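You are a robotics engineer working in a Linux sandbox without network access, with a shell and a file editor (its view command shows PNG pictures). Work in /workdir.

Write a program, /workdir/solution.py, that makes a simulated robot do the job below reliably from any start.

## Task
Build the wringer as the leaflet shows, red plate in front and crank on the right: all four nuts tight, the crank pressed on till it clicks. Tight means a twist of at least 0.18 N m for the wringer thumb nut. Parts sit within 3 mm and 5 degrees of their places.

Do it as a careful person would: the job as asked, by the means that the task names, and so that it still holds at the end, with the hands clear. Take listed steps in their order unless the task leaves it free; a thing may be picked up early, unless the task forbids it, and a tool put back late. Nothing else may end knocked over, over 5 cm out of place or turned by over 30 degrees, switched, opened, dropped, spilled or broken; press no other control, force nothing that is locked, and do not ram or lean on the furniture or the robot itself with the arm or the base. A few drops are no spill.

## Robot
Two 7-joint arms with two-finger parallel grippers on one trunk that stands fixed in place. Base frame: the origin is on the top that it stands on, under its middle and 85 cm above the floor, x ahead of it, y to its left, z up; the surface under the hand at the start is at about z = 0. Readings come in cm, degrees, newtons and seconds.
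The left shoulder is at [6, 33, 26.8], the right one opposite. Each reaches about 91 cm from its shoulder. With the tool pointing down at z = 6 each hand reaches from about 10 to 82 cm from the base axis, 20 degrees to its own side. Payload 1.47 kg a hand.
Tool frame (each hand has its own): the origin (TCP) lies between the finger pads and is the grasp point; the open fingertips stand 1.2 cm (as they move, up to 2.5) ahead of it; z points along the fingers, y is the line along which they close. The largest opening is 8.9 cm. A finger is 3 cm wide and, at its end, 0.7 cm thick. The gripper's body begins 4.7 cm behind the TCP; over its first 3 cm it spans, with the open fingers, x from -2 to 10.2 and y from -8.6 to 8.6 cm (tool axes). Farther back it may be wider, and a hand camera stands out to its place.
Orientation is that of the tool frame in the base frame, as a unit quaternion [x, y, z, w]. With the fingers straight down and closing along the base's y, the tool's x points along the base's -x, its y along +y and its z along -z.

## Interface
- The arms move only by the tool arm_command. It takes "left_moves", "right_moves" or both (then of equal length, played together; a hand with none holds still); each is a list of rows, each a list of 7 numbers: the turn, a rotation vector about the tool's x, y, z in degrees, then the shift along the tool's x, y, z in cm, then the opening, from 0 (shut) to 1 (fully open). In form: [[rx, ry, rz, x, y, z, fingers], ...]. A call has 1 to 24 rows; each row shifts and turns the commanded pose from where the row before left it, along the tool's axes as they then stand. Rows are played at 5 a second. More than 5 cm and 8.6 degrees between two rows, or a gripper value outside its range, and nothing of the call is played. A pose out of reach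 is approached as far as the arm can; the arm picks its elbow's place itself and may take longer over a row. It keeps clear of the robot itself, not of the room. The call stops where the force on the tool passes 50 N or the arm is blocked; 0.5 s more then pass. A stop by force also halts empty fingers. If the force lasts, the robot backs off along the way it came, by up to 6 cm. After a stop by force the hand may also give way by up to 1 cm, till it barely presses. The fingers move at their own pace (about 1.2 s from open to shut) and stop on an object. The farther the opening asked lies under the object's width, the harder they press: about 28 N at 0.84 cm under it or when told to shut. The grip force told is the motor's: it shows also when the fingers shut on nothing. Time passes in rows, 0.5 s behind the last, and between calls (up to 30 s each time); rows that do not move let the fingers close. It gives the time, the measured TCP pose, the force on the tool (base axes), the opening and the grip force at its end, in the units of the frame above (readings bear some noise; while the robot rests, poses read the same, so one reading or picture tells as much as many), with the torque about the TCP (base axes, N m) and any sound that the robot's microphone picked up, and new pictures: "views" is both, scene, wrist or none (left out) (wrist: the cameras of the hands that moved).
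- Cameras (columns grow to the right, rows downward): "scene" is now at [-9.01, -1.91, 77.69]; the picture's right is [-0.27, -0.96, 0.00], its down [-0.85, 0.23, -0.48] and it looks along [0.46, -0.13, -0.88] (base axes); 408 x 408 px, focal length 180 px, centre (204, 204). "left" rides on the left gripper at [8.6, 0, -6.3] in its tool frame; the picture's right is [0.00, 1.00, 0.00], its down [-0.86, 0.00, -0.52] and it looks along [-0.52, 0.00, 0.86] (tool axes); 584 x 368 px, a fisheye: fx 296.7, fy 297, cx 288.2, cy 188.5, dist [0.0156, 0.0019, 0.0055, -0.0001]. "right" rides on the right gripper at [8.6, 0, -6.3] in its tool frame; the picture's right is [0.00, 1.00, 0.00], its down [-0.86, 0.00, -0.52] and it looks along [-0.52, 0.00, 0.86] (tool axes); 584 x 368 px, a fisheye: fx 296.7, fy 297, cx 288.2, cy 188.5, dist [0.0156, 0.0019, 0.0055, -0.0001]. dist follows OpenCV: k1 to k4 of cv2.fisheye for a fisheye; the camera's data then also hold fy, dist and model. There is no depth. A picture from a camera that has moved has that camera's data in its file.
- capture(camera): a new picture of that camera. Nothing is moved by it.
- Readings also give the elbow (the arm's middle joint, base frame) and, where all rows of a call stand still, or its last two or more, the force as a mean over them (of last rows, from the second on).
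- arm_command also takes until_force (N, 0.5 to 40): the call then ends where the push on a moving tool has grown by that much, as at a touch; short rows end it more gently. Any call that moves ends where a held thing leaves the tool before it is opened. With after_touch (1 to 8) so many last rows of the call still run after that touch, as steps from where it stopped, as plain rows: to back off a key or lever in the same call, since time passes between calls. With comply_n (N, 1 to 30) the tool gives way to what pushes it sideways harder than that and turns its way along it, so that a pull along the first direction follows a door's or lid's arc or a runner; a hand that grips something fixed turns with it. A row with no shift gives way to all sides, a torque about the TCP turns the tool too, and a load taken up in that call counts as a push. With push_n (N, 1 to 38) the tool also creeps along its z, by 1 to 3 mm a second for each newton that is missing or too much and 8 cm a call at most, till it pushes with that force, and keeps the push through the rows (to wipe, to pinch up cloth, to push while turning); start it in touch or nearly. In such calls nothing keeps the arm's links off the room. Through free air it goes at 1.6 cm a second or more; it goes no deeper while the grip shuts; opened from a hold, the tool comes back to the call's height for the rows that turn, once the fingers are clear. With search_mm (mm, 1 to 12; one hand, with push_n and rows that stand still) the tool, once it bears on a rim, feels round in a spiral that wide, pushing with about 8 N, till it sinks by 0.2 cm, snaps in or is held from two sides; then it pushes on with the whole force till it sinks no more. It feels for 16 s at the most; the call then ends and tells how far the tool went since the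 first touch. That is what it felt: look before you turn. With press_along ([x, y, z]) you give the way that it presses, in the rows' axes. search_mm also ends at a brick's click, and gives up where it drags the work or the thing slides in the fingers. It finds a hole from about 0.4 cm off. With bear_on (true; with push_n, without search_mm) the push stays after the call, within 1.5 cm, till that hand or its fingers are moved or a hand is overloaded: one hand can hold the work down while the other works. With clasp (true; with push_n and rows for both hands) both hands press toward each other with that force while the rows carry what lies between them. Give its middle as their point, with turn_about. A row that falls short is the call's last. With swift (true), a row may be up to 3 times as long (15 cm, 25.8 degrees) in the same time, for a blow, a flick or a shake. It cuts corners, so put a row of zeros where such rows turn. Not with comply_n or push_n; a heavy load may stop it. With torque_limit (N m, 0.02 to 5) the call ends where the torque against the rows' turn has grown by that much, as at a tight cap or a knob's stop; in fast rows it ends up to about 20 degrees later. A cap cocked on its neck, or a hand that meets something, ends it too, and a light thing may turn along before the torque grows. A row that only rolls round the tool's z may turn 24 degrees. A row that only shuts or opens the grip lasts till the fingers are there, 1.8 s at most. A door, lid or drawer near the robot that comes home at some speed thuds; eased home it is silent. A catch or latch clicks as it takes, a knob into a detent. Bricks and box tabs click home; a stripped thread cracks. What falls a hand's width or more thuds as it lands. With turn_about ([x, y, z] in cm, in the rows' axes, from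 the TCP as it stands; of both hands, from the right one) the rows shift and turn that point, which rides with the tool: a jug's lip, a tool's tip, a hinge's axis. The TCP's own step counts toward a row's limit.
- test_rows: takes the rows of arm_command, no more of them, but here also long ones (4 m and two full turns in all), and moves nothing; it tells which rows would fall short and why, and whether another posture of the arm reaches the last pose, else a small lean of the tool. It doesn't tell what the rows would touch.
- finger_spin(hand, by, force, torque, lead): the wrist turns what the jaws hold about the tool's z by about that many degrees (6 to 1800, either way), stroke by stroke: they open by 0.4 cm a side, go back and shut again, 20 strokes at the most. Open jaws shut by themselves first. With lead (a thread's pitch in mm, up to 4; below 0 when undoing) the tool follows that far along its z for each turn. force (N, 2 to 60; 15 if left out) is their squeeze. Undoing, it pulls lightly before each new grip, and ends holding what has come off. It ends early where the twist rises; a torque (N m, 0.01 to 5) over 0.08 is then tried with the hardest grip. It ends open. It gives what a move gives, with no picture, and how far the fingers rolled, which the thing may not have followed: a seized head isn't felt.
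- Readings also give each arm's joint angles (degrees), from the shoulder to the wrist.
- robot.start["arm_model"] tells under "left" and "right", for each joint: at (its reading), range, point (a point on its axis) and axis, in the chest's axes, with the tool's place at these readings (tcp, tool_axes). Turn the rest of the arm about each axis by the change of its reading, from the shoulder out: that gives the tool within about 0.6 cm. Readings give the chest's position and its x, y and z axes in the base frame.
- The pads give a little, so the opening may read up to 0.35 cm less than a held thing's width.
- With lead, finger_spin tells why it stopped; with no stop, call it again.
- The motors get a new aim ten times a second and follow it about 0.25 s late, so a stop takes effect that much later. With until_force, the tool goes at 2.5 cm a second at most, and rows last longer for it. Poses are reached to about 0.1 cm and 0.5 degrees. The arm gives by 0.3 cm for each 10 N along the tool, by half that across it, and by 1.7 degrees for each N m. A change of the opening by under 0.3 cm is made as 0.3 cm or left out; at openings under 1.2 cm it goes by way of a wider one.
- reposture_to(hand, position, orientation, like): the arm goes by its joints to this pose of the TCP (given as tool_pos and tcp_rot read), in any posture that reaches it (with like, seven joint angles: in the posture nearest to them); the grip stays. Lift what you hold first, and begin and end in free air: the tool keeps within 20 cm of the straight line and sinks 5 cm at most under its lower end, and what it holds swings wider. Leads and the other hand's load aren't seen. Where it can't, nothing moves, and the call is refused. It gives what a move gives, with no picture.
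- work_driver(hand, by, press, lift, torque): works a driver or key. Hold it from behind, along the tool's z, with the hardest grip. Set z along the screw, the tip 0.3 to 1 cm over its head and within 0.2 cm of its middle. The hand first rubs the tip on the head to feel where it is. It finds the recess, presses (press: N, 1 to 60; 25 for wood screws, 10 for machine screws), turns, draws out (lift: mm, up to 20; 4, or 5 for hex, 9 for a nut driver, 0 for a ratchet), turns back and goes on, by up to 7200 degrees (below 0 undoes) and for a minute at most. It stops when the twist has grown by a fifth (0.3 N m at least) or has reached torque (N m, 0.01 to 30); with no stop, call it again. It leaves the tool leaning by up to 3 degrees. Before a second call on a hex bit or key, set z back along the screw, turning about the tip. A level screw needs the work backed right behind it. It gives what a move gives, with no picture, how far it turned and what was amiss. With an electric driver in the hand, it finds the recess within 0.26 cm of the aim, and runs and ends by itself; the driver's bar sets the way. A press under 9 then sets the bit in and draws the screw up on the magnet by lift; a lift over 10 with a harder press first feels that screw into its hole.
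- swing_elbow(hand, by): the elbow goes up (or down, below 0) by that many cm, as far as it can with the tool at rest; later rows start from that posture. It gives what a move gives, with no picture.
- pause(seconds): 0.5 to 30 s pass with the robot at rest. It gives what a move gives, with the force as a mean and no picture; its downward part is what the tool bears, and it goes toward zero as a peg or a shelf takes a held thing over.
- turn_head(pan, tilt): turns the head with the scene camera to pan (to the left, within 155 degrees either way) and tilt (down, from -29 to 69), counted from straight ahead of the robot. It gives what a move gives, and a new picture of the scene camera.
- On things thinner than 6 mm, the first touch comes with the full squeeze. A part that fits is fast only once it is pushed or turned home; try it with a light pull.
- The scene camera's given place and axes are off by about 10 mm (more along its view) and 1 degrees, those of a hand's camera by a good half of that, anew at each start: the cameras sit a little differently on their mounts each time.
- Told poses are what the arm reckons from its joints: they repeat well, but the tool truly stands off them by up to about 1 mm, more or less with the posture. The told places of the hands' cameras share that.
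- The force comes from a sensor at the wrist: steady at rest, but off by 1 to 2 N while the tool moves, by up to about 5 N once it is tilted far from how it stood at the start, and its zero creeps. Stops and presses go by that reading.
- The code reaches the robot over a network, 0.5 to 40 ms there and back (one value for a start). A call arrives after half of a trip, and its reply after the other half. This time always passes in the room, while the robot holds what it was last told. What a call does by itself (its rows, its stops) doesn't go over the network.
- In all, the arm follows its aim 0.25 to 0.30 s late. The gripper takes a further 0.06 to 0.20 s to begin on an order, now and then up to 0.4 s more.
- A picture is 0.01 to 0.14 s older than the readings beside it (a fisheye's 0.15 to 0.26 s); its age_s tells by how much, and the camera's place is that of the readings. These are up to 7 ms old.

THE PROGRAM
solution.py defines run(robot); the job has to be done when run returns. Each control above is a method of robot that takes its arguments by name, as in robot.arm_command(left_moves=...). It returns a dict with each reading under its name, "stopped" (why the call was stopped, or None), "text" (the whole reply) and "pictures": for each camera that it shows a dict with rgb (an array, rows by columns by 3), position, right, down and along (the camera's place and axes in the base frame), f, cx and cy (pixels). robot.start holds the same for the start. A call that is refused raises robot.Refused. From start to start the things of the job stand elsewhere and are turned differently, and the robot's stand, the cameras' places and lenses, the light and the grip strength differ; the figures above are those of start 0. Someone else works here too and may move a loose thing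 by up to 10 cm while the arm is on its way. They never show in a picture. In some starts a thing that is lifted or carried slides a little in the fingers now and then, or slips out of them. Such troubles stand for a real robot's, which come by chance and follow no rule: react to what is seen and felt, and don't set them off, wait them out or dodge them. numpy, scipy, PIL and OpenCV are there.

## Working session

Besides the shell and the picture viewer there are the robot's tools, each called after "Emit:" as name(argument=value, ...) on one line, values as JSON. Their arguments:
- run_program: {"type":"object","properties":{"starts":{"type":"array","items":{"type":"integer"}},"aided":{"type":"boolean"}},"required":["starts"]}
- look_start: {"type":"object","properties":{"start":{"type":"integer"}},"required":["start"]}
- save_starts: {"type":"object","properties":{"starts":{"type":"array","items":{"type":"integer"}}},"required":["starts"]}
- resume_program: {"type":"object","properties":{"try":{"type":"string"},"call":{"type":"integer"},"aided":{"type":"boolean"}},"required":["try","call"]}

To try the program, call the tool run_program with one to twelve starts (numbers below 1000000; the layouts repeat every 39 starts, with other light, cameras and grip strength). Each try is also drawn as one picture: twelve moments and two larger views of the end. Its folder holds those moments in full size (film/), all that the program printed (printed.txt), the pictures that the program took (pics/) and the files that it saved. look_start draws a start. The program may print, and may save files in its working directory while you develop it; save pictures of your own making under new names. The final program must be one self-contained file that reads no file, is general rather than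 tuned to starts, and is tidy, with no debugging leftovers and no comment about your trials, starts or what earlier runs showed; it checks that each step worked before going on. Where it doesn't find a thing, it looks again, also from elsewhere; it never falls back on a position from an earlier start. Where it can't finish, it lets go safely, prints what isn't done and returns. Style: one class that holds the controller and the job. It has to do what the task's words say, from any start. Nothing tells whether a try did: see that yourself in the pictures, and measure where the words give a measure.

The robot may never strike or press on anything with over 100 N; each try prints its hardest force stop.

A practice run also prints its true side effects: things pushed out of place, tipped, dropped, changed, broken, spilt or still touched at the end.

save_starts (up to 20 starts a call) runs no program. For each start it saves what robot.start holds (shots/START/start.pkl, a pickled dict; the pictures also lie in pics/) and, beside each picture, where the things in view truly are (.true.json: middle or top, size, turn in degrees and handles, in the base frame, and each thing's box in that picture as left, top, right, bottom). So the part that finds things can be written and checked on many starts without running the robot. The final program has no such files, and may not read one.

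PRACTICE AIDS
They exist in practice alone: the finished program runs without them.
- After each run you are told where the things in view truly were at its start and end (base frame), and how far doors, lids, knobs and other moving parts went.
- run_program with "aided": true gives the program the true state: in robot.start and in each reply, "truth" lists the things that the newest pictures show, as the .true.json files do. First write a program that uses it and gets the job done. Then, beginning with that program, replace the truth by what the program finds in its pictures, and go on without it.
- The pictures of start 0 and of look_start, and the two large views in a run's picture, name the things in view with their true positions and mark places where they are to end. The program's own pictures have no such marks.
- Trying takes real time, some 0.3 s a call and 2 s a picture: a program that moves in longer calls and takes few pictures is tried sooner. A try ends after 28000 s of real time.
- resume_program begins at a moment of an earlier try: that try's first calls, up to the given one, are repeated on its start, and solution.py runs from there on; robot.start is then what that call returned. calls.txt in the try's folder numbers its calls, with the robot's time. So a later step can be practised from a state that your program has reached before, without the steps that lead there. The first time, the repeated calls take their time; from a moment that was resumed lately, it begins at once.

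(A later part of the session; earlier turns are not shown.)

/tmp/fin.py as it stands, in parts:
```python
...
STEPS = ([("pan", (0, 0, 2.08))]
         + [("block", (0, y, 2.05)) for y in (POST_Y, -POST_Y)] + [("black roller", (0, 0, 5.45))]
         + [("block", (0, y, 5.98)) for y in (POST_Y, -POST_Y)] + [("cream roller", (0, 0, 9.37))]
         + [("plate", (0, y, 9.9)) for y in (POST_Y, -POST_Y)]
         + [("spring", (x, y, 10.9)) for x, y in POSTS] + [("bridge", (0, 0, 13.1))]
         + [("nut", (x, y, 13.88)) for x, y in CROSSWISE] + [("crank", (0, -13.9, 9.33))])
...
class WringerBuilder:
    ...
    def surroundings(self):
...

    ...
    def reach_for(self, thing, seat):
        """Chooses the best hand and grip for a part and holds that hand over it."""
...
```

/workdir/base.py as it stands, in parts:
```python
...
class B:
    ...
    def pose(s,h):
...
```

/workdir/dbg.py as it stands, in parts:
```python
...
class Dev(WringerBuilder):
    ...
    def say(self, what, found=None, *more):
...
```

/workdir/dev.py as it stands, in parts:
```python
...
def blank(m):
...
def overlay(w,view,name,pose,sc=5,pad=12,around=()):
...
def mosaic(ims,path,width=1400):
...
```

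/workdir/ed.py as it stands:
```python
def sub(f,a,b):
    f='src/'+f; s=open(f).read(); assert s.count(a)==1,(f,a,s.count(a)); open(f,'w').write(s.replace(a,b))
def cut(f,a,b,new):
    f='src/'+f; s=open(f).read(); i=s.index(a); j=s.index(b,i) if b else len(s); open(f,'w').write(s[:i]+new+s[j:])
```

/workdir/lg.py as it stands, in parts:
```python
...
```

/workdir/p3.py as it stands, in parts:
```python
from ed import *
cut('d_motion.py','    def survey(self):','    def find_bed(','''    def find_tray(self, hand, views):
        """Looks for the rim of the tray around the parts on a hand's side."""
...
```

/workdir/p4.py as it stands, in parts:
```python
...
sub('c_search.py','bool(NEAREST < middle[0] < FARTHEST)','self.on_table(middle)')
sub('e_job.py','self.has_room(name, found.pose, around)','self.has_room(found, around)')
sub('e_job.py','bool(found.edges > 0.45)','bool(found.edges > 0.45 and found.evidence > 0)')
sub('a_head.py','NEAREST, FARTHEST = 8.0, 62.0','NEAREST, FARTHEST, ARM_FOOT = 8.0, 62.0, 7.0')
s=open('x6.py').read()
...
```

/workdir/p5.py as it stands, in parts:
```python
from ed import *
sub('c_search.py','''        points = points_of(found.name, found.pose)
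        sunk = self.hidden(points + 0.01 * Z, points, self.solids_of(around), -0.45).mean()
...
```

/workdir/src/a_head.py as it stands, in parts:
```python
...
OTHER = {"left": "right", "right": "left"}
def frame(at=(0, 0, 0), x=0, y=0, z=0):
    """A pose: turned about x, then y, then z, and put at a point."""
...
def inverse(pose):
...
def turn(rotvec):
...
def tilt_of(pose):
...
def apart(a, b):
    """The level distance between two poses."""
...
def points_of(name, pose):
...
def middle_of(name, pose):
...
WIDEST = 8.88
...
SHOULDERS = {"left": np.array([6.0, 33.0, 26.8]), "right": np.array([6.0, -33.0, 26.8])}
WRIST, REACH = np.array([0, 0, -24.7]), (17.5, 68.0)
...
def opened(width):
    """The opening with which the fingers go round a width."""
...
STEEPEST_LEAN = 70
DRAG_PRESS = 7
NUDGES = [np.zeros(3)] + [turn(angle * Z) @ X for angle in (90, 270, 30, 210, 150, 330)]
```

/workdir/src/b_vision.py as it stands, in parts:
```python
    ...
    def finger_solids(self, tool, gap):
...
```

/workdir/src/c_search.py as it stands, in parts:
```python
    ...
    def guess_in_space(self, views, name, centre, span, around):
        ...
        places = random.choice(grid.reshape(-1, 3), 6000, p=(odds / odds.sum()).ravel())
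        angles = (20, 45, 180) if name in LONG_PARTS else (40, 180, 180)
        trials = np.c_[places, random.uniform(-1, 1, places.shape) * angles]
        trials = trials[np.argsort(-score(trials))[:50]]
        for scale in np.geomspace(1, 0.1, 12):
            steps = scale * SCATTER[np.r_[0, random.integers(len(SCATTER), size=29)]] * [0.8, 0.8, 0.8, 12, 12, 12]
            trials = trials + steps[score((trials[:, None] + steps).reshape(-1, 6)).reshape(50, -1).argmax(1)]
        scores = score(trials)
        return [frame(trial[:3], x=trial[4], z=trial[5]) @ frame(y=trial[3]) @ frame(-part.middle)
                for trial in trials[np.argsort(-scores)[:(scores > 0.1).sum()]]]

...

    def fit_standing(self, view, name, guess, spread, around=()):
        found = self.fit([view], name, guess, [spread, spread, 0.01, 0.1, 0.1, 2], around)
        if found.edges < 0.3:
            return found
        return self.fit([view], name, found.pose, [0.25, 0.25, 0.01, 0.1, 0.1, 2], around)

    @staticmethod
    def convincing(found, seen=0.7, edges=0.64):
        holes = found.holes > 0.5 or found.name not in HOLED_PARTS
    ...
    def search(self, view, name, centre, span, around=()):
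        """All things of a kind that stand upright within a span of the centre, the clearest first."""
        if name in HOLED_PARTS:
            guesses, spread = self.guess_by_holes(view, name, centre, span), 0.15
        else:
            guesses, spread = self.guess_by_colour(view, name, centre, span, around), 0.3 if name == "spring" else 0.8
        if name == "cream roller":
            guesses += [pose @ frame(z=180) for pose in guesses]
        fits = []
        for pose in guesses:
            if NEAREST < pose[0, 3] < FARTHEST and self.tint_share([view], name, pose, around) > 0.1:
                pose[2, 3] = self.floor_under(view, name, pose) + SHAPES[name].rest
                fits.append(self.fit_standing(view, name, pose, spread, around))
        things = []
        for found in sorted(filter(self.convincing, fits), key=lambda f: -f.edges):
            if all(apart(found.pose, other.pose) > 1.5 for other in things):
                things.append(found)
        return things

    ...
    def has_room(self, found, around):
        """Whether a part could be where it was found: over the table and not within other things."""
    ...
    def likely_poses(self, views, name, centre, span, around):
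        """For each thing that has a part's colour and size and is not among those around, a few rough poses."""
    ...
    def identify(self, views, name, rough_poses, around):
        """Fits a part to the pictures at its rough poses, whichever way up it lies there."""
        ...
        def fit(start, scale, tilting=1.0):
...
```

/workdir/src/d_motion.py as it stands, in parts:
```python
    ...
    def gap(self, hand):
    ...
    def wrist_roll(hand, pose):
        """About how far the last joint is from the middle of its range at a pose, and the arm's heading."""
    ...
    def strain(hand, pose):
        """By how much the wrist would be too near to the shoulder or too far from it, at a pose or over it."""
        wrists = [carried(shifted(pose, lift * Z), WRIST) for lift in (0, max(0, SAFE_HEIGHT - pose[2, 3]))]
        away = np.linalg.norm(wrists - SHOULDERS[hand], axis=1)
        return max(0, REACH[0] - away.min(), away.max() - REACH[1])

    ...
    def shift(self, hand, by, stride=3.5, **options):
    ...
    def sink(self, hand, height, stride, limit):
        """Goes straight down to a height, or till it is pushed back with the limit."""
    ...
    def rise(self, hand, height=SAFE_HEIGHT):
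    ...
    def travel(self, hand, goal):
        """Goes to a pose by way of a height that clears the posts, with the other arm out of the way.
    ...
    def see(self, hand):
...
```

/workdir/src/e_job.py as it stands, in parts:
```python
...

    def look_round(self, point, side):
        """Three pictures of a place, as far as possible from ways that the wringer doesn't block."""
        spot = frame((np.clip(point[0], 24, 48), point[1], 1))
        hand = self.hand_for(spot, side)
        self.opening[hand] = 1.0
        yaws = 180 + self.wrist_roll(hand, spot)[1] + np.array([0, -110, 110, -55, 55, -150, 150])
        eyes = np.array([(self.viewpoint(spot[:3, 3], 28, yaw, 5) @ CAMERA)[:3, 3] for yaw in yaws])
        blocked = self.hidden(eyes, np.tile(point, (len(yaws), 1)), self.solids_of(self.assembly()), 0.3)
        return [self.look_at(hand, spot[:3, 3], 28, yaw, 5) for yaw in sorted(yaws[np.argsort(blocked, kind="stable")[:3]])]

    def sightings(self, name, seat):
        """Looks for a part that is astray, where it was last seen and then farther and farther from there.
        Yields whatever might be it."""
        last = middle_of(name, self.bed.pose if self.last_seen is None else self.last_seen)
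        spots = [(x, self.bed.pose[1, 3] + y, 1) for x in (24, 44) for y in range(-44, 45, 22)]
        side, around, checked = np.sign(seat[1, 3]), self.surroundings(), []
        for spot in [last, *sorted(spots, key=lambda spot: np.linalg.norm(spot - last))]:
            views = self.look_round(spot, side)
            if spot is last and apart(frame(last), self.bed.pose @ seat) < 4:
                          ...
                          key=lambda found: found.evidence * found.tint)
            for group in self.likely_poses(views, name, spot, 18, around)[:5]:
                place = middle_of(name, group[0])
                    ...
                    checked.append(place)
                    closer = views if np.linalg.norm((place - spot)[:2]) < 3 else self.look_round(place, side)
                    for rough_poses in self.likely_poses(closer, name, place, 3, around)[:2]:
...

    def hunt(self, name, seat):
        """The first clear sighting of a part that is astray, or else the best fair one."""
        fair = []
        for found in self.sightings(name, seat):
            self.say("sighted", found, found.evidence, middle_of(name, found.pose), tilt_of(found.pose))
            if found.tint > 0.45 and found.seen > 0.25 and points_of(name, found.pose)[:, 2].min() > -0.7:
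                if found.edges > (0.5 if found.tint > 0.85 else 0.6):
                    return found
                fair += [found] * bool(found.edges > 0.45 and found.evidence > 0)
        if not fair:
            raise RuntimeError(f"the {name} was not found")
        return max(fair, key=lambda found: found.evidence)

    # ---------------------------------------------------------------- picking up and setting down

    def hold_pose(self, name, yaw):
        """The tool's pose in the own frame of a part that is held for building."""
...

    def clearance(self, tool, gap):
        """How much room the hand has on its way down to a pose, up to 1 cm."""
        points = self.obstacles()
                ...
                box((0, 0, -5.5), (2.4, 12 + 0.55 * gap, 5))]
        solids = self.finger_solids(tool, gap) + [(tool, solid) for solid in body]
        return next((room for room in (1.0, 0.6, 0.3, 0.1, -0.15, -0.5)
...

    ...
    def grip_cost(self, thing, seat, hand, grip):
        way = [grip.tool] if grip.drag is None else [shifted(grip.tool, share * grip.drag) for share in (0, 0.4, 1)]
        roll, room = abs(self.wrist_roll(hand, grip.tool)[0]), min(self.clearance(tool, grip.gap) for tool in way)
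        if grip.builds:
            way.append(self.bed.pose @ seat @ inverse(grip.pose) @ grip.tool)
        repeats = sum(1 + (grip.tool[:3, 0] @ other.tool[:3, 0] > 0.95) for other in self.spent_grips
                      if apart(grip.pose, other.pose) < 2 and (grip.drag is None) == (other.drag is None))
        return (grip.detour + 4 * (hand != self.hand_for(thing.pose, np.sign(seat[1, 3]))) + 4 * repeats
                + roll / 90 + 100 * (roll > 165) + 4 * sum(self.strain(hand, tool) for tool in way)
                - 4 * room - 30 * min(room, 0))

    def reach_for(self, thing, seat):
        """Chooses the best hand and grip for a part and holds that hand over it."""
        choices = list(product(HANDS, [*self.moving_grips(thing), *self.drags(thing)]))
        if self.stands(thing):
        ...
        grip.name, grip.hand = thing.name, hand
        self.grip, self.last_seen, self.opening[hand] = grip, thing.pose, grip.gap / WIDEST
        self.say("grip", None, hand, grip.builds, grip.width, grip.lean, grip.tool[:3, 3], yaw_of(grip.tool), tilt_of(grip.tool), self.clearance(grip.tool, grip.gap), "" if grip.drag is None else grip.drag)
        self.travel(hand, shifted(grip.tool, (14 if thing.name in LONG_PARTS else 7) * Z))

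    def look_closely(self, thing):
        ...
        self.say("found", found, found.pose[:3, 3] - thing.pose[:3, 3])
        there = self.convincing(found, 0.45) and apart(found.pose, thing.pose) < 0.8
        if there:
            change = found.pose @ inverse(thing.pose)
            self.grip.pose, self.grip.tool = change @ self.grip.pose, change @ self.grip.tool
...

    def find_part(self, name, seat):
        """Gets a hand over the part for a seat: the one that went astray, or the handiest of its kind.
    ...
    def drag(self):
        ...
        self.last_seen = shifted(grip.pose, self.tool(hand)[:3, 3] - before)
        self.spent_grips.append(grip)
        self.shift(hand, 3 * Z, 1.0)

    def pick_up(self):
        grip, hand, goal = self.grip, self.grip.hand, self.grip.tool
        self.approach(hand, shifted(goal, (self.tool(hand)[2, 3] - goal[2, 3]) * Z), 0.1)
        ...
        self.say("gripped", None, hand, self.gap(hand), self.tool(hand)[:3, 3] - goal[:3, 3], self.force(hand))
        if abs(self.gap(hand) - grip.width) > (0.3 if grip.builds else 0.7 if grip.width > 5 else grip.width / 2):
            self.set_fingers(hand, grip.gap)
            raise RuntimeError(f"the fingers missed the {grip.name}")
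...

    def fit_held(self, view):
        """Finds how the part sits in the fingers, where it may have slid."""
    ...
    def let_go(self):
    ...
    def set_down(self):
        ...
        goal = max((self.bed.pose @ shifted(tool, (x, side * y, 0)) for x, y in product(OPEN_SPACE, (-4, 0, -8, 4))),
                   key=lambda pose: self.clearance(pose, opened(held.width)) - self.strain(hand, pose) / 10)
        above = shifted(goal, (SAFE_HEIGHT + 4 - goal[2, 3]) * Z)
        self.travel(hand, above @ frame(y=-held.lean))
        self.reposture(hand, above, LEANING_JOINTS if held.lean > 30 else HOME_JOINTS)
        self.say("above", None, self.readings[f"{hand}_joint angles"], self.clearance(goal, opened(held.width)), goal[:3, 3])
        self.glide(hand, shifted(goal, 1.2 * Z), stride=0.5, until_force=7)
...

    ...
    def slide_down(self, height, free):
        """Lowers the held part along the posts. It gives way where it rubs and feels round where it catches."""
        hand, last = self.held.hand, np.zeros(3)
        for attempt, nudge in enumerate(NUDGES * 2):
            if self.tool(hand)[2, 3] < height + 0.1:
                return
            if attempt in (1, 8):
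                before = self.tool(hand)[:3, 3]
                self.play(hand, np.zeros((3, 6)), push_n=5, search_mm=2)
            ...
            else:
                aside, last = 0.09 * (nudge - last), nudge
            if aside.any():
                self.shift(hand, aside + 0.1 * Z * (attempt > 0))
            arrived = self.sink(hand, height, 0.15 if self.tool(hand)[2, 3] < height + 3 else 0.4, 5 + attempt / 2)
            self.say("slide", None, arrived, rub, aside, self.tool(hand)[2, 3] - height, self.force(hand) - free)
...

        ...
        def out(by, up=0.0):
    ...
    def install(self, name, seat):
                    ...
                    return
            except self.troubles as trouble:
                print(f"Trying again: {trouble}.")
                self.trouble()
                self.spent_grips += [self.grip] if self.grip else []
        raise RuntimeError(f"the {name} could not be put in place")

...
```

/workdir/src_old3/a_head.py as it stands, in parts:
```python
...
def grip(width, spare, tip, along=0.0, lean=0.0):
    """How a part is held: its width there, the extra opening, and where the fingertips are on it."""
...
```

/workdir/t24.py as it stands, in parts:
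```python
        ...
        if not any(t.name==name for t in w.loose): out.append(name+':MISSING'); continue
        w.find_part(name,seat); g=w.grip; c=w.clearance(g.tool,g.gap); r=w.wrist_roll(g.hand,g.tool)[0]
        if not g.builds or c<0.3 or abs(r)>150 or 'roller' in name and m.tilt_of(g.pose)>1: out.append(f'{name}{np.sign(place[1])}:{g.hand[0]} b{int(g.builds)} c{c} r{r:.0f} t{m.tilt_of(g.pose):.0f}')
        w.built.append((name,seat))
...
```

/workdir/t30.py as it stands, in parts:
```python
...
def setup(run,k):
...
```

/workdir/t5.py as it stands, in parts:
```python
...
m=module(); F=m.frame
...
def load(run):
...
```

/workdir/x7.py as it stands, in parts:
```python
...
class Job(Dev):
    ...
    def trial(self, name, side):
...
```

```bash
cd /workdir; python - <<'E'
from ed import *
# cream roller direction
sub('c_search.py','''    def fit_standing(self, view, name, guess, spread, around=()):
        found = self.fit([view], name, guess, [spread, spread, 0.01, 0.1, 0.1, 2], around)
        if found.edges < 0.3:
            return found
        return self.fit([view], name, found.pose, [0.25, 0.25, 0.01, 0.1, 0.1, 2], around)
''','''    def fit_standing(self, view, name, guess, spread, around=()):
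        """Fits an upright shape near a guess. The cream roller is tried with its drive at either end."""
        found = self.fit([view], name, guess, [spread, spread, 0.01, 0.1, 0.1, 2], around)
        if found.edges < 0.3:
            return found
        return max((self.fit([view], name, found.pose @ frame(z=z), [0.25, 0.25, 0.01, 0.1, 0.1, 2], around)
                    for z in (0, 180)[:1 + (name == "cream roller")]), key=lambda found: found.edges)
''')
sub('c_search.py','''        if name == "cream roller":
            guesses += [pose @ frame(z=180) for pose in guesses]
''','')
sub('e_job.py','''        there = self.convincing(found, 0.45) and apart(found.pose, thing.pose) < 0.8
''','''        there = self.convincing(found, 0.45) and apart(found.pose, thing.pose) < 0.8
        there &= found.pose[:3, 1] @ thing.pose[:3, 1] > 0
''')
# hunts
sub('e_job.py','''    def look_round(self, point, side):''','''    def look_round(self, point, side, swing):''')
sub('e_job.py','''yaws = 180 + self.wrist_roll(hand, spot)[1] + np.array([0, -110, 110, -55, 55, -150, 150])''','''yaws = 180 + self.wrist_roll(hand, spot)[1] + swing + np.array([0, -110, 110, -55, 55, -140, 140])''')
sub('e_job.py','''    def sightings(self, name, seat):''','''    def sightings(self, name, seat, swing):''')
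sub('e_job.py','for x in (24, 44) for y in range(-44, 45, 22)]','for x in (24, 48) for y in range(-48, 49, 24)]')
sub('e_job.py','views = self.look_round(spot, side)','views = self.look_round(spot, side, swing)')
sub('e_job.py','self.likely_poses(views, name, spot, 18, around)[:5]','self.likely_poses(views, name, spot, 20, around)[:4]')
sub('e_job.py','''                    closer = views if np.linalg.norm((place - spot)[:2]) < 3 else self.look_round(place, side)''','''                    closer = views if np.linalg.norm((place - spot)[:2]) < 3 else self.look_round(place, side, swing)''')
cut('e_job.py','    def hunt(','    # ---------------------------------------------------------------- picking','''    def hunt(self, name, seat):
        """The first clear sighting of a part that is astray, or else the best fair one. A search that
        brings nothing is made again from other sides."""
        fair = []
        for swing in (0, 25, -25):
            for found in self.sightings(name, seat, swing):
                self.say("sighted", found, found.evidence, middle_of(name, found.pose), tilt_of(found.pose))
                if found.tint > 0.45 and found.seen > 0.25 and points_of(name, found.pose)[:, 2].min() > -0.7:
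                    if found.edges > (0.5 if found.tint > 0.85 else 0.6):
                        return found
                    fair += [found] * bool(found.edges > 0.45 and found.evidence > 0)
            if fair:
                return max(fair, key=lambda found: found.evidence)
        raise LookupError(f"the {name} was not found")

''')
sub('e_job.py','''        except self.troubles as trouble:
            missing''','''        except (LookupError, *self.troubles) as trouble:
            missing''')
# clearance includes what the closing fingers sweep
sub('e_job.py','''    def clearance(self, tool, gap):
        """How much room the hand has on its way down to a pose, up to 1 cm."""''','''    def clearance(self, tool, gap, width):
        """How much room the hand has on its way down to a pose and while it closes to a width, up to 1 cm."""''')
sub('e_job.py','solids = self.finger_solids(tool, gap) + [(tool, solid) for solid in body]','solids = self.finger_solids(tool, gap) + self.finger_solids(tool, width)[::4] + [(tool, s) for s in body]')
sub('e_job.py','''        roll, room = abs(self.wrist_roll(hand, grip.tool)[0]), min(self.clearance(tool, grip.gap) for tool in way)
''','''        room = min(self.clearance(tool, grip.gap, grip.width) for tool in way)
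        roll = abs(self.wrist_roll(hand, grip.tool)[0])
''')
sub('e_job.py','self.clearance(grip.tool, grip.gap), ""','self.clearance(grip.tool, grip.gap, grip.width), ""')
sub('e_job.py','key=lambda pose: self.clearance(pose, opened(held.width)) - self.strain(hand, pose) / 10)','key=lambda pose: self.clearance(pose, opened(held.width), held.width) - self.strain(hand, pose) / 10)')
sub('e_job.py','self.clearance(goal, opened(held.width)), goal','self.clearance(goal, opened(held.width), held.width), goal')
sub('e_job.py','''if apart(grip.pose, other.pose) < 2 and (grip.drag is None) == (other.drag is None))''','''if apart(grip.pose, other.pose) < 2 and (grip.builds, grip.gap > 0) == (other.builds, other.gap > 0))''')
sub('e_job.py','+ 4 * sum(self.strain(hand, tool) for tool in way)','+ 10 * sum(self.strain(hand, tool) for tool in way)')
sub('e_job.py','''        self.grip, self.last_seen, self.opening[hand] = grip, thing.pose, grip.gap / WIDEST
''','''        self.grip, self.last_seen, self.opening[hand] = grip, thing.pose, grip.gap / WIDEST
        self.spent_grips.append(grip)
''')
sub('e_job.py','''        self.spent_grips.append(grip)
        self.shift(hand, 3 * Z, 1.0)
''','''        self.shift(hand, 3 * Z, 1.0)
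''')
sub('e_job.py','''                self.spent_grips += [self.grip] if self.grip else []
''','')
sub('e_job.py','''        if abs(self.gap(hand) - grip.width) > (0.3 if grip.builds else 0.7 if grip.width > 5 else grip.width / 2):
''','''        if abs(self.gap(hand) - grip.width) > (0.2 if grip.builds else 0.7 if grip.width > 5 else grip.width / 2):
''')
sub('e_job.py','''        self.shift(hand, 3 * Z, 1.0)
        if grip.builds:
            self.fit_held(self.see(hand))
''','''        if grip.builds:
            self.spent_grips.pop()
        if not self.shift(hand, 3 * Z, 0.5, until_force=LIFT_LIMIT + len(self.spent_grips)):
            self.spent_grips.append(grip)
            self.sink(hand, goal[2, 3], 0.2, 5)
            self.let_go()
            raise RuntimeError(f"the {grip.name} is caught on something")
        if grip.builds:
            self.fit_held(self.see(hand))
''')
sub('a_head.py','DRAG_PRESS = 7\n','DRAG_PRESS, LIFT_LIMIT = 7, 7\n')
sub('e_job.py','''        self.travel(hand, above @ frame(y=-held.lean))
''','''        self.rise(hand, above[2, 3])
        self.travel(hand, above @ frame(y=-held.lean))
''')
sub('d_motion.py','''        """By how much the wrist would be too near to the shoulder or too far from it, at a pose or over it."""''','''        """By how much the wrist would be too near to a shoulder or too far from its own, at a pose or over it."""''')
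sub('d_motion.py','''        return max(0, REACH[0] - away.min(), away.max() - REACH[1])''','''        crowding = REACH[0] + 5 - np.linalg.norm(wrists - SHOULDERS[OTHER[hand]], axis=1)
        return max(0, REACH[0] - away.min(), away.max() - REACH[1], crowding.max())''')
E
sed -i 's/c=w.clearance(g.tool,g.gap)/c=w.clearance(g.tool,g.gap,g.width); sr=max(w.strain(g.hand,t) for t in (g.tool,w.bed.pose@seat@m.inverse(g.pose)@g.tool)); w.spent_grips=[]/; s/if not g.builds or c<0.3/if not g.builds or sr>0 or c<0.3/; s/c{c} r/c{c} s{sr:.1f} r/' t24.py
cat > t33.py <<'E'
# normal grips from the saved first states
from t5 import *
import os
from types import SimpleNamespace as NS
for f in sorted(glob.glob('runs/02[13]_*/state_0.pkl')):
    st=pickle.load(open(f,'rb')); w=blank(m); w.bed=st['bed']; w.loose=list(st['loose']); w.trays=st.get('trays',[]); w.built=[]; w.spent_grips=[]; w.opening={}
    w.travel=lambda *a: None; w.say=lambda *a: None; w.look_closely=lambda t: True; out=[]; w.drags=lambda t: []; w.moving_grips=lambda t: []
    for name,place in m.STEPS:
        seat=F(place); w.last_seen=None
        if not any(t.name==name for t in w.loose): out.append(name+':MISSING'); continue
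        w.find_part(name,seat); g=w.grip; c=w.clearance(g.tool,g.gap,g.width); r=w.wrist_roll(g.hand,g.tool)[0]; w.spent_grips=[]
        sr=max(w.strain(g.hand,t) for t in (g.tool,w.bed.pose@seat@m.inverse(g.pose)@g.tool)); cost=w.grip_cost(NS(pose=g.pose),seat,g.hand,g)
        if cost>1: out.append(f'{name[:5]}{np.sign(place[1])}:{g.hand[0]} c{c} s{sr:.1f} r{r:.0f} t{m.tilt_of(g.pose):.0f} ={cost:.1f}')
        w.built.append((name,seat))
    print(f[5:16],len(w.trays),out,flush=True)
E
timeout 550 python t33.py
```

```text
021_start52 0 []
021_start53 0 []
021_start54 0 []
021_start55 0 []
021_start56 0 []
021_start57 0 []
021_start58 0 []
021_start59 0 []
021_start60 0 []
021_start61 0 []
021_start62 0 []
021_start63 0 []
023_start64 2 []
023_start65 2 []
023_start66 2 []
023_start67 2 []
023_start68 2 []
023_start69 2 []
023_start71 2 ['plate-1.0:r c-0.15 s0.0 r33 t0 =5.5']
023_start72 2 []
023_start73 2 []
023_start74 2 []
023_start75 2 []
```

```bash
cd /workdir; python lg.py 023_start71 "8 plate" 14 | cut -c1-140; python - <<'E'
import pickle,numpy as np
np.set_printoptions(precision=1,suppress=True)
st=pickle.load(open('runs/023_start71/state_0.pkl','rb'))
for t in st['loose']+st['trays']:
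    if t.pose[1,3]<-20: print(t.name,t.pose[:3,3],t.pose[:2,0].round(2))
E
grep -c . o1.txt o2.txt; grep BAD o1.txt o2.txt
```

```text
== 8 plate [0. -11.5 9.9] call 383 t 890.5 real 1487
 [383|v71] grip right True 7.6 0 [36.19 -52.71 2.35] 180.24 179.98 -0.15 
 [389|v72] found e0.88 h1.00 t1.00 s1.00 [-0.01 0.03 0.01]
 [397|v72] gripped right 7.6 [-0.04 0.04 0.06] [0.1 -0.8 0.3]
 [402|v74] bed e0.83 h0.00 t0.08 s0.57
 [409|v74] enter -0.59 [-0.1 3.3 1.]
 [411|v74] slide True [-0.1 3.3 0.] [-0. 0.11 0.] -0.06 [-0.3 0.3 0.1]
 [412|v74] slide True [-0.3 0.3 0.] [0. 0. 0.] 0.0 [-0.2 0.1 -0.2]
 [413|v74] seat -0.11 [-0.1 -0.7 1.5]
 [417|v75] bed e0.83 h0.00 t0.31 s0.70
 [417|v75] placed e0.99 h1.00 t1.00 s0.89
pan [ 41.5 -42.6   0.4] [-0.  1.]
block [ 42.  -52.7   0.4] [ 0. -1.]
block [ 47.5 -52.7   0.4] [ 0. -1.]
cream roller [ 34.4 -34.5   2.5] [0. 1.]
plate [ 36.2 -52.7   0.4] [ 0. -1.]
spring [ 30.  -55.3   0.4] [1. 0.]
spring [ 30.  -50.    0.4] [ 1. -0.]
nut [ 23.5 -55.5   0.4] [1. 0.]
nut [ 23.4 -49.7   0.4] [1. 0.]
crank [ 28.1 -40.    1.5] [1. 0.]
tray [ 35.1 -44.3  -0. ] [1. 0.]
o1.txt:10
o2.txt:11
```

```bash
cd /workdir; cat > t34.py <<'E'
from t30 import *
ims=[]
for run,k,name,v in (('023_start67','drop13','bridge',151),('023_start69','drop6','cream roller',62),('023_start68','drop18','crank',200)):
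    w,vs,L,st=setup(run,k); views=vs[v:v+3]; around=w.surroundings(); w.spent_grips=[]; w.opening={}; w.travel=lambda *a: None
    w.say=lambda what,f,*a: print('   ',what,*[np.round(x,1) if not isinstance(x,(str,bool)) else x for x in a])
    groups=w.likely_poses(views,name,m.middle_of(name,st['last_seen']),20,around); print(run,[m.middle_of(name,g[0]).round(1) for g in groups])
    g=w.likely_poses(views,name,m.middle_of(name,groups[0][0]),3,around)[0]; x=w.identify(views,name,g,around)
    print(f'  e{x.edges:.2f} t{x.tint:.2f} s{x.seen:.2f}',m.middle_of(name,x.pose),m.tilt_of(x.pose),w.has_room(x,around))
    seat=F(m.STEPS[int(k[4:])][1]); w.reach_for(x,seat)
    ims+=[overlay(w,y,name,x.pose,1,14) for y in views]
mosaic(ims,'v/a.png',1300)
E
OMP_NUM_THREADS=1 timeout 550 python t34.py
```

```text
023_start67 [array([35.1,  3.9,  8.1]), array([38.5, 10.5,  2.3]), array([36.7,  7.2,  5.7])]
  e0.82 t0.98 s0.86 [34.817  3.928  7.987] 32.89978647464342 True
    grip left False 2.9 24.7 [35.2  4.7  9.4] 244.9 172.0 1.0 
023_start69 [array([ 37.6, -25.9,   8.1]), array([ 39.8, -27.6,   6.4]), array([ 35.2, -24. ,   9.6]), array([ 42.1, -29.3,   3.8])]
  e0.89 t0.89 s0.95 [ 37.118 -25.286   8.284] 45.29982061992283 True
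    grip right False 4.8 31.0 [ 37.7 -25.9   9.5] 121.5 172.0 1.0 
023_start68 [array([ 17. , -42.6,   1.4]), array([ 19.9, -37.4,   2.8]), array([ 18.2, -40.2,   2.9])]
  e0.81 t0.79 s0.89 [ 16.995 -42.645   1.229] 167.8010547493215 True
    grip right False 7.9 70 [ 19.3 -40.7   1.9] 145.2 172.0 0.3 
```

View /workdir/v/a.png

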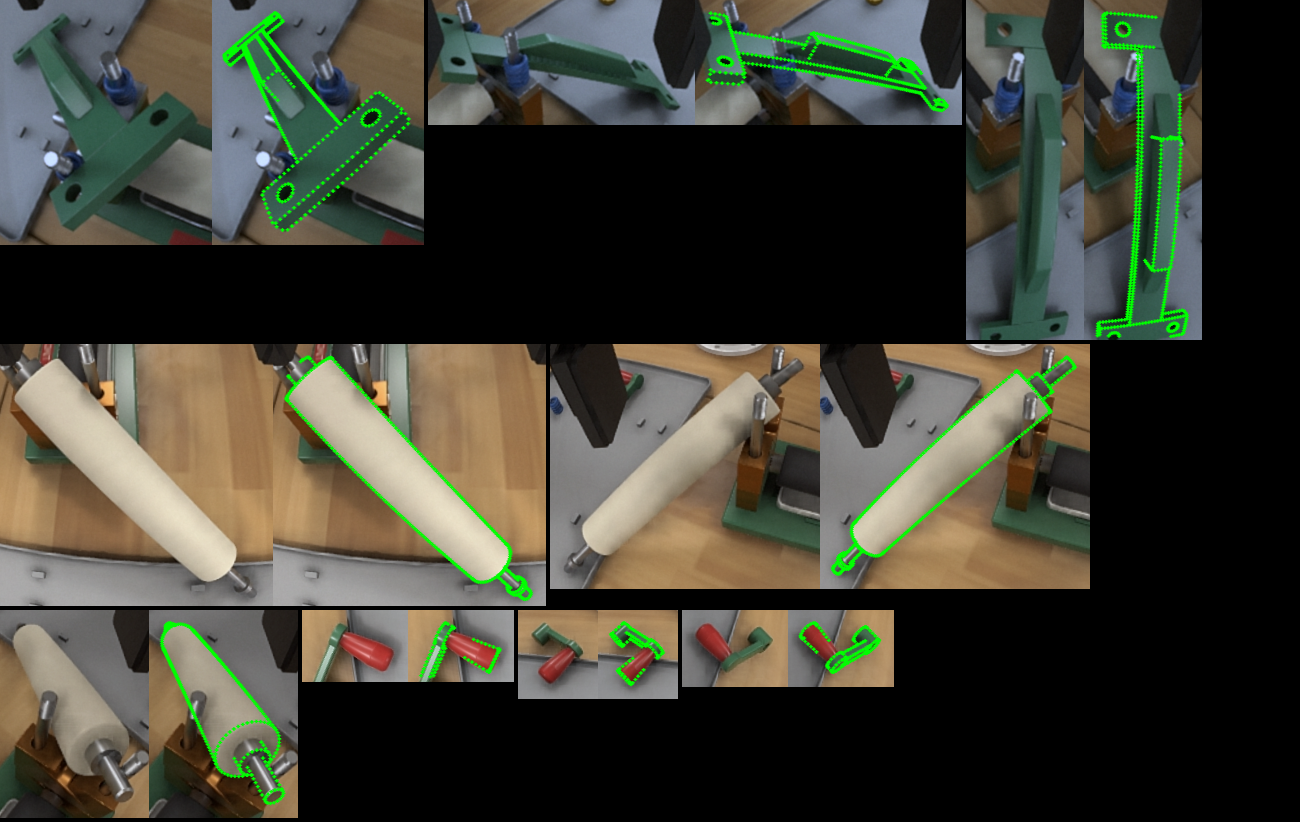

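```bash
cd /workdir; python - <<'E'
from ed import *
sub('c_search.py','''        return [frame(trial[:3], x=trial[4], z=trial[5]) @ frame(y=trial[3]) @ frame(-part.middle)
''','''        trials[:, 3] *= "roller" not in name
        return [frame(trial[:3], x=trial[4], z=trial[5]) @ frame(y=trial[3]) @ frame(-part.middle)
''')
E
grep -h "\[stop\]" runs/02[123]*/log.txt | sed 's/.*\[stop\] [0-9]* //; s/row [0-9]*/row N/; s/[0-9.]\+/#/g' | cut -c1-110 | sort | uniq -c | sort -rn | head -12; grep -n -B7 -A6 "limit\|passed 50\|5[0-9] N\|6[0-9] N" runs/023_start65/log.txt | cut -c1-170 | head -40
```

```text
    148 the twist at the wrist rose to the torque asked for
     37 stopped in row N (right hand): it sank and bears again, or is held from two sides
     30 stopped in row N (left hand): it sank and bears again, or is held from two sides
     17 stopped in row N (right hand): the held thing left the tool
     13 stopped in row N (left hand): the held thing left the tool
      2 stopped in row N (right hand): the force on the tool passed its limit at # N (the readings are from after the 
      1 stopped in row N (left hand): the force on the tool passed its limit at # N (the readings are from after the s
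31- [104|v27] found [-0.01  0.   -0.01  0.01  0.02 -0.01] e0.96 h1.00 t0.98 s1.00 [ 0.02 -0.01 -0.01]
32- [108|v27] gripped  left 7.6 [-0.03  0.02 -0.04] [-0.8  0.7  2.1]
33- [110|v28] in hand [-0.08  0.05  0.07  0.02 -0.69 -0.03] e0.87 h1.00 t1.00 s0.81 0.87 [-0.13  0.05  0.07] [-0.76  0.01  0.06]
34- [113|v29] in hand [-0.05  0.06  0.05 -0.01 -0.61 -0.02] e0.81 h1.00 t0.98 s0.81 0.8 [-0.1   0.07  0.05] [-0.75 -0.04  0.06]
35- [113|v29] bed [-0.03 -0.1  -0.01 -0.01  0.03 -0.09] e0.78 h0.00 t0.21 s0.54
36- [120|v29] enter  -0.6 [ 0.1 -0.6 -0.5]
37- [121|v29] slide  False [ 0.1 -0.6 -0. ] [0. 0. 0.] 0.46 [ 0.1 -1.  -0.3]
38:   [stop] 122 stopped in row 3 (left hand): the force on the tool passed its limit at 64 N (the readings are from after the stop); the commanded pose is now the mea
39- [122|v29] felt  [-0.08  0.18 -7.08] [ 0.3 -1.7 -0.2]
40- [126|v30] bed [-0.06  0.07 -0.01 -0.02  0.02  0.03] e0.78 h0.00 t0.43 s0.77
41- [126|v30] placed [-0.06 -0.06  0.09 -0.97 -0.69  0.4 ] e0.80 h0.63 t0.93 s0.87
42-== 2 block [  0.   -11.5    2.05] call 126 t 317.5 real 756
43- [126|v30] grip  right True 7.6 0 [ 43.46 -57.69   4.59] 179.93 179.97 1.0 
44- [132|v31] found [-0.01  0.   -0.01  0.    0.05  0.01] e0.97 h1.00 t0.98 s1.00 [ 0.05 -0.04 -0.01]
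--
243- [721|v113] found [ 0. -0. -0. -0.  0. -0.] e0.86 h1.00 t1.00 s1.00 [ 0.01  0.04 -0.  ]
244- [728|v113] gripped  right 2.67 [ 0.02 -0.06 -0.05] [ 0.2 -0.1  0.8]
245- [730|v114] in hand [ 0.01 -0.    0.02 -0.   -0.13 -0.  ] e0.72 h0.61 t1.00 s0.74 0.71 [-0.04 -0.    0.05] [-0.46  0.46 -0.  ]
246- [733|v115] in hand [-0.01 -0.    0.    0.03  0.3   0.  ] e0.97 h0.94 t0.97 s0.74 0.92 [ 0.11 -0.04 -0.08] [ 0.92 -0.98  0.  ]
247- [733|v115] bed [ 0.02 -0.06  0.    0.   -0.02 -0.04] e0.91 h0.00 t1.00 s0.37
248- [740|v115] enter  -0.65 [ 0.2  0.1 -0.3]
249- [741|v115] thread  -0.0 [ 0.4  1.6 -0.8]
250: [742|v115] spun  1130.0 7 [ 28.77 -24.58  17.35] 358.62 None
251- [743|v115] spun  900.0 6 [ 28.78 -24.56  17.  ] 358.05 None
252-   [stop] 744 the twist at the wrist rose to the torque asked for
253- [744|v115] spun  146.0 3 [ 28.78 -24.57  16.95] 57.74 the twist at the wrist rose to the torque asked for
254-== 15 nut [ 2.6  11.5  13.88] call 744 t 1828.4 real 2966
255- [744|v115] grip  left True 2.6 0 [25.07 22.7   3.51] 135.0 179.99 1.0 
256- [750|v116] found [-0. -0.  0. -0. -0. -0.] e0.88 h1.00 t1.00 s1.00 [-0.1  -0.02  0.  ]
--
284- [808|v122] gripped  right 2.67 [-0.03 -0.    0.  ] [ 1.  -0.1  0.9]
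285- [810|v123] in hand [ 0.01  0.01 -0.02  0.03  0.41 -0.  ] e0.97 h0.94 t0.83 s0.73 0.95 [ 0.12  0.   -0.08] [ 0.93 -0.88 -0.  ]
286- [813|v124] in hand [ 0.    0.    0.01  0.02  0.45 -0.  ] e0.98 h0.94 t0.99 s0.73 0.99 [ 0.14 -0.03 -0.09] [ 1.13 -1.17 -0.  ]
287- [813|v124] bed [ 0.03  0.02  0.01  0.   -0.01 -0.13] e0.79 h0.00 t0.93 s0.23
288- [820|v124] enter  -0.64 [ 0.3  0.5 -0.2]
289- [821|v124] thread  0.02 [ 0.   2.  -0.9]
290- [822|v124] spun  1130.0 7 [ 34.   -24.18  17.38] 359.2 None
291: [823|v124] spun  900.0 6 [ 33.99 -24.19  17.05] 358.51 None
292-   [stop] 824 the twist at the wrist rose to the torque asked for
293- [824|v124] spun  147.0 3 [ 34.01 -24.17  17.  ] 49.29 the twist at the wrist rose to the torque asked for
```

```bash
cd /workdir; grep -H -B2 -A1 "passed its limit" runs/0[12]*/log.txt | sed 's/(the readings.*//; s/runs.//; s/.log.txt//' | cut -c1-150; echo; python - <<'E'
import glob,re,collections,numpy as np
d=collections.defaultdict(list)
for f in sorted(glob.glob('runs/01[89]_*/log.txt')+glob.glob('runs/02*_*/log.txt')):
    name=None; L=open(f).read().split('\n')
    for i,l in enumerate(L):
        g=re.match(r'== (\d+) ([a-z ]+) \[',l)
        if g: name=g.group(2)+(g.group(1) if 'block' in l else ''); d[name+' n'].append(0)
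        g=re.search(r'\] (felt|searched) +\[([^\]]*)\]',l)
        if g: d[name+' '+g.group(1)].append(round(float(g.group(2).split()[2]),1))
for n in sorted(d): print(n,len(d[n]),'' if n.endswith(' n') else sorted(d[n]))
E
```

```text
019_start1-dropped nut 1 14 14 thud
019_start1- [132|v33] found [-0.   -0.   -0.    0.   -0.01  0.  ] e0.87 h1.00 t1.00 s1.00 [-0.06 -0.08 -0.  ]
019_start1:   [stop] 140 stopped in row 1 (left hand): the force on the tool passed its limit at 57 N 
019_start1- [140|v33] gripped  left 2.67 [ 0.45 -0.34  0.57]
--
021_start52- [906|v166] grip  right True 2.6 0 [ 26.91 -43.77   3.53] 0.0 180.0 0.1
021_start52- [911|v167] found [-0. -0. -0. -0.  0.  0.] e0.88 h1.00 t0.98 s1.00 [ 0.02 -0.02 -0.02]
021_start52:   [stop] 918 stopped in row 12 (right hand): the force on the tool passed its limit at 50 N 
021_start52-Trying again: the fingers did not get down to the nut.
--
021_start62- [702|v130] grip  right True 2.6 0 [ 29.08 -29.1    3.1 ] 60.0 180.0 1.0
021_start62- [707|v131] found [-0. -0. -0. -0.  0.  0.] e0.80 h1.00 t1.00 s1.00 [-0.1  -0.28  0.41]
021_start62:   [stop] 715 stopped in row 1 (right hand): the force on the tool passed its limit at 50 N 
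021_start62- [715|v131] gripped  right 0.0 [0.23 0.04 0.31] [-0.2 -0.4  3.9]
--
023_start65- [120|v29] enter  -0.6 [ 0.1 -0.6 -0.5]
023_start65- [121|v29] slide  False [ 0.1 -0.6 -0. ] [0. 0. 0.] 0.46 [ 0.1 -1.  -0.3]
023_start65:   [stop] 122 stopped in row 3 (left hand): the force on the tool passed its limit at 64 N 
023_start65- [122|v29] felt  [-0.08  0.18 -7.08] [ 0.3 -1.7 -0.2]
Traceback (most recent call last):
  File "<stdin>", line 9, in <module>
TypeError: unsupported operand type(s) for +: 'NoneType' and 'str'
```

```bash
cd /workdir; python - <<'E'
import glob,re,collections,numpy as np
d=collections.defaultdict(list)
for f in sorted(glob.glob('runs/01[89]_*/log.txt')+glob.glob('runs/02*_*/log.txt')):
    name='?'; L=open(f).read().split('\n')
    for i,l in enumerate(L):
        g=re.match(r'== (\d+) ([a-z ]+) \[',l)
        if g: name=g.group(2); d[name+' n'].append(0)
        g=re.search(r'\] (felt|searched) +\[([^\]]*)\]',l)
        if g: d[name+' '+g.group(1)].append(round(float(g.group(2).split()[2]),1))
for n in sorted(d): print(n,len(d[n]),'' if n.endswith(' n') else sorted(d[n]))
E
grep -h -B2 "\] felt" runs/023*/log.txt | grep -v "^--" | cut -c1-110 | head -48; sed -n '/== 14 nut/,$p' runs/021_start52/log.txt | grep -B3 -A3 "passed its" | cut -c1-200
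```

```text
? felt 38 [-7.2, -7.2, -7.2, -7.2, -7.2, -7.2, -7.2, -7.2, -7.1, -7.1, -7.1, -7.1, -7.1, -7.1, -7.1, -7.0, -4.0, -4.0, -4.0, -4.0, -4.0, -4.0, -4.0, -3.0, -3.0, -3.0, -3.0, -3.0, -3.0, -3.0, -3.0, -3.0, -3.0, -3.0, -0.8, -0.8, -0.7, -0.5]
? searched 12 [-0.1, -0.0, 0.6, 0.7, 0.7, 0.7, 0.7, 0.7, 0.7, 0.7, 3.0, 3.9]
black roller n 20 
block felt 31 [-7.5, -7.3, -7.3, -7.3, -7.2, -7.2, -7.2, -7.2, -7.2, -7.2, -7.2, -7.2, -7.2, -7.2, -7.2, -7.1, -7.1, -7.1, -7.1, -7.1, -7.1, -7.1, -7.0, -7.0, -6.7, -5.7, -2.9, -2.5, -2.2, -1.9, -1.8]
block n 82 
bridge felt 4 [-0.9, -0.7, -0.6, -0.5]
bridge n 16 
bridge searched 1 [0.1]
crank n 12 
cream roller n 20 
nut n 55 
nut searched 13 [0.6, 0.6, 0.6, 0.6, 0.6, 0.7, 0.7, 0.7, 0.7, 0.7, 0.7, 0.8, 0.9]
pan n 23 
plate felt 9 [-4.3, -4.0, -4.0, -4.0, -4.0, -4.0, -4.0, -4.0, -3.9]
plate n 37 
plate searched 8 [-0.2, -0.2, -0.2, -0.2, -0.2, -0.1, -0.1, -0.1]
spring felt 22 [-3.7, -3.6, -3.4, -3.0, -3.0, -3.0, -3.0, -3.0, -3.0, -3.0, -3.0, -3.0, -3.0, -3.0, -3.0, -3.0, -3.0, -3.0, -3.0, -3.0, -3.0, -0.6]
spring n 68 
spring searched 11 [-0.1, 0.0, 0.0, -0.0, 0.1, 0.1, 0.1, 0.1, 3.1, 3.1, 3.9]
 [116|v29] slide  True [ 0.  -0.1  0. ] [0. 0. 0.] -0.13 [0.  0.2 0. ]
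 [117|v29] slide  False [0.  0.2 0. ] [0. 0. 0.] 2.09 [-0.3  0.7  0. ]
 [118|v29] felt  [-0.18  0.19 -2.24] [ 2.8 -1.2 -0.7]
 [260|v49] enter  -0.63 [0.1 3.4 1. ]
 [262|v49] slide  False [0.1 3.4 0. ] [0.   0.11 0.  ] 0.45 [0.1 0.2 0.8]
 [263|v49] felt  [-0.06  0.   -7.03] [1.9 1.8 4.2]
 [432|v83] slide  False [0.4 2.7 0. ] [0.01 0.1  0.  ] 0.55 [0.1 0.3 1.5]
   [stop] 433 stopped in row 3 (left hand): it sank and bears again, or is held from two sides
 [433|v83] felt  [-0.02  0.15 -4.02] [ 0.3 -0.4  1.1]
 [792|v134] slide  False [0. 0. 0.] [0. 0. 0.] 0.56 [-0.4 -0.1  0.3]
   [stop] 793 stopped in row 3 (right hand): it sank and bears again, or is held from two sides
 [793|v134] felt  [-0.17 -0.03 -2.99] [ 0.7 -0.3  0.8]
 [1000|v171] enter  -0.55 [ 0.3  0.  -0.5]
 [1001|v171] slide  False [ 0.3  0.  -0. ] [0. 0. 0.] 0.4 [ 0.5  0.  -0.1]
 [1002|v171] felt  [-0.02  0.02 -0.65] [-0.2 -1.   6.2]
 [121|v29] slide  False [ 0.1 -0.6 -0. ] [0. 0. 0.] 0.46 [ 0.1 -1.  -0.3]
   [stop] 122 stopped in row 3 (left hand): the force on the tool passed its limit at 64 N (the readings are f
 [122|v29] felt  [-0.08  0.18 -7.08] [ 0.3 -1.7 -0.2]
 [650|v103] slide  False [ 0.1 -0.1  0. ] [0. 0. 0.] 0.56 [0.1 0.  0.6]
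   [stop] 651 stopped in row 3 (right hand): it sank and bears again, or is held from two sides
 [651|v103] felt  [-0.07 -0.03 -2.99] [-0.3  0.   0.8]
 [375|v76] enter  -0.66 [-0.4  1.8 -0.1]
 [377|v76] slide  False [-0.4  1.8 -0. ] [-0.02  0.09 -0.  ] 0.46 [-0.5 -0.1  0.5]
 [378|v76] felt  [-0.07 -0.03 -7.17] [-6.  -0.2 12.6]
 [465|v88] enter  -0.69 [0.5 0.  0.3]
 [466|v88] slide  False [0.5 0.  0. ] [0. 0. 0.] 0.39 [ 0.3 -0.1  0.9]
 [467|v88] felt  [ 0.01 -0.02 -7.11] [-5.7 -2.6 10.6]
 [825|v154] slide  False [-0.2  0.1  0. ] [0. 0. 0.] 0.58 [ 0.  -0.2  0.9]
   [stop] 826 stopped in row 3 (right hand): it sank and bears again, or is held from two sides
 [826|v154] felt  [-0.08 -0.07 -3.  ] [ 0.  -0.3  0.8]
 [922|v170] slide  False [-0.2  0.1 -0. ] [0. 0. 0.] 0.46 [-0.1  0.   0.1]
   [stop] 923 stopped in row 3 (left hand): it sank and bears again, or is held from two sides
 [923|v170] felt  [-0.07  0.11 -2.96] [0.1 0.  0.8]
 [949|v174] slide  False [-0.1 -0.2  0. ] [0. 0. 0.] 0.37 [-0.4 -0.6  2.9]
   [stop] 950 stopped in row 3 (left hand): it sank and bears again, or is held from two sides
 [950|v174] felt  [ 0.04 -0.01 -0.55] [-0.2  0.2  1.9]
 [150|v33] enter  -0.63 [-0.4 -0.2  0.1]
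 [151|v33] slide  False [-0.4 -0.2  0. ] [0. 0. 0.] 0.51 [-0.1 -0.4  0.7]
 [152|v33] felt  [-0.02 -0.02 -7.11] [-3.6 -0.8  7.7]
 [317|v58] enter  -0.56 [ 0.   0.3 -0.2]
 [318|v58] slide  False [ 0.   0.3 -0. ] [0. 0. 0.] 0.46 [-0.4  0.9 -0.1]
 [319|v58] felt  [-0.02 -0.03 -5.74] [-0.1  7.4  1.1]
 [346|v63] enter  -0.61 [-0.2  0.1 -0.2]
 [347|v63] slide  False [-0.2  0.1 -0. ] [0. 0. 0.] 0.5 [-0.1  0.   0.7]
 [348|v63] felt  [-0.08 -0.01 -7.24] [-3.5 -1.9  8.9]
 [647|v119] slide  False [0.  0.2 0. ] [0. 0. 0.] 0.45 [-0.1  0.   0.9]
   [stop] 648 stopped in row 3 (left hand): it sank and bears again, or is held from two sides
 [648|v119] felt  [-0.08 -0.07 -3.01] [0.  0.1 0.9]
 [906|v166] sighted [ 0. -0. -0.  0. -0. -0.] e0.96 h1.00 t1.00 s1.00 109.2 [ 26.91 -43.77   1.41] 0.0
 [906|v166] grip  right True 2.6 0 [ 26.91 -43.77   3.53] 0.0 180.0 0.1
 [911|v167] found [-0. -0. -0. -0.  0.  0.] e0.88 h1.00 t0.98 s1.00 [ 0.02 -0.02 -0.02]
   [stop] 918 stopped in row 12 (right hand): the force on the tool passed its limit at 50 N (the readings are from after the stop); the commanded pose is now the m
Trying again: the fingers did not get down to the nut.
    left [36.98 46.   32.02] 4.03
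    right [ 26.99 -43.81   3.97] 3.82
```

```bash
cd /workdir; python - <<'E'
from ed import *
sub('e_job.py','''        """Lowers the held part along the posts. It gives way where it rubs and feels round where it catches."""''','''        """Lowers the held part along the posts. It gives way where it rubs and feels round where it catches.
        The robot's own search runs on down once it is through, so with a block it is the last resort."""''')
sub('e_job.py','''            if attempt in (1, 8):
''','''            if attempt in ((13,) if self.held.name == "block" else (1, 8)):
''')
sub('e_job.py','''        for attempt, nudge in enumerate(NUDGES * 2):''','''        for attempt, nudge in enumerate(NUDGES):''')
sub('e_job.py','''aside, last = 0.09 * (nudge - last), nudge''','''aside, last = nudge - last, nudge''')
sub('e_job.py',''', 5 + attempt / 2)''',''', 5 + attempt / 3)''')
sub('a_head.py','''NUDGES = [np.zeros(3)] + [turn(angle * Z) @ X for angle in (90, 270, 30, 210, 150, 330)]''','''NUDGES = [turn(angle * Z) @ X * size for size in (0.07, 0.13) for angle in (90, 270, 0, 180, 45, 225, 135, 315)]''')
sub('e_job.py','''        for attempt, nudge in enumerate(NUDGES):''','''        for attempt, nudge in enumerate([last, *NUDGES]):''')
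E
sed -n '/def slide_down/,/def stack/p' src/e_job.py; grep -c . o1.txt o2.txt; grep BAD o1.txt o2.txt
```

```text
    def slide_down(self, height, free):
        """Lowers the held part along the posts. It gives way where it rubs and feels round where it catches.
        The robot's own search runs on down once it is through, so with a block it is the last resort."""
        hand, last = self.held.hand, np.zeros(3)
        for attempt, nudge in enumerate([last, *NUDGES]):
            if self.tool(hand)[2, 3] < height + 0.1:
                return
            if attempt in ((13,) if self.held.name == "block" else (1, 8)):
                before = self.tool(hand)[:3, 3]
                self.play(hand, np.zeros((3, 6)), push_n=5, search_mm=2)
                self.say("felt", None, self.tool(hand)[:3, 3] - before, self.force(hand) - free)
                continue
            rub = (self.force(hand) - free) * [1, 1, 0]
            if np.linalg.norm(rub) > 1.3:
                aside, last = rub * (0.015 + 0.06 / np.linalg.norm(rub)), np.zeros(3)
            else:
                aside, last = nudge - last, nudge
            if aside.any():
                self.shift(hand, aside + 0.1 * Z * (attempt > 0))
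            arrived = self.sink(hand, height, 0.15 if self.tool(hand)[2, 3] < height + 3 else 0.4, 5 + attempt / 3)
            self.say("slide", None, arrived, rub, aside, self.tool(hand)[2, 3] - height, self.force(hand) - free)
            if arrived:
                return
        raise RuntimeError(f"the {self.held.name} stuck on the posts")

    def stack(self, seat):
o1.txt:26
o2.txt:28
```

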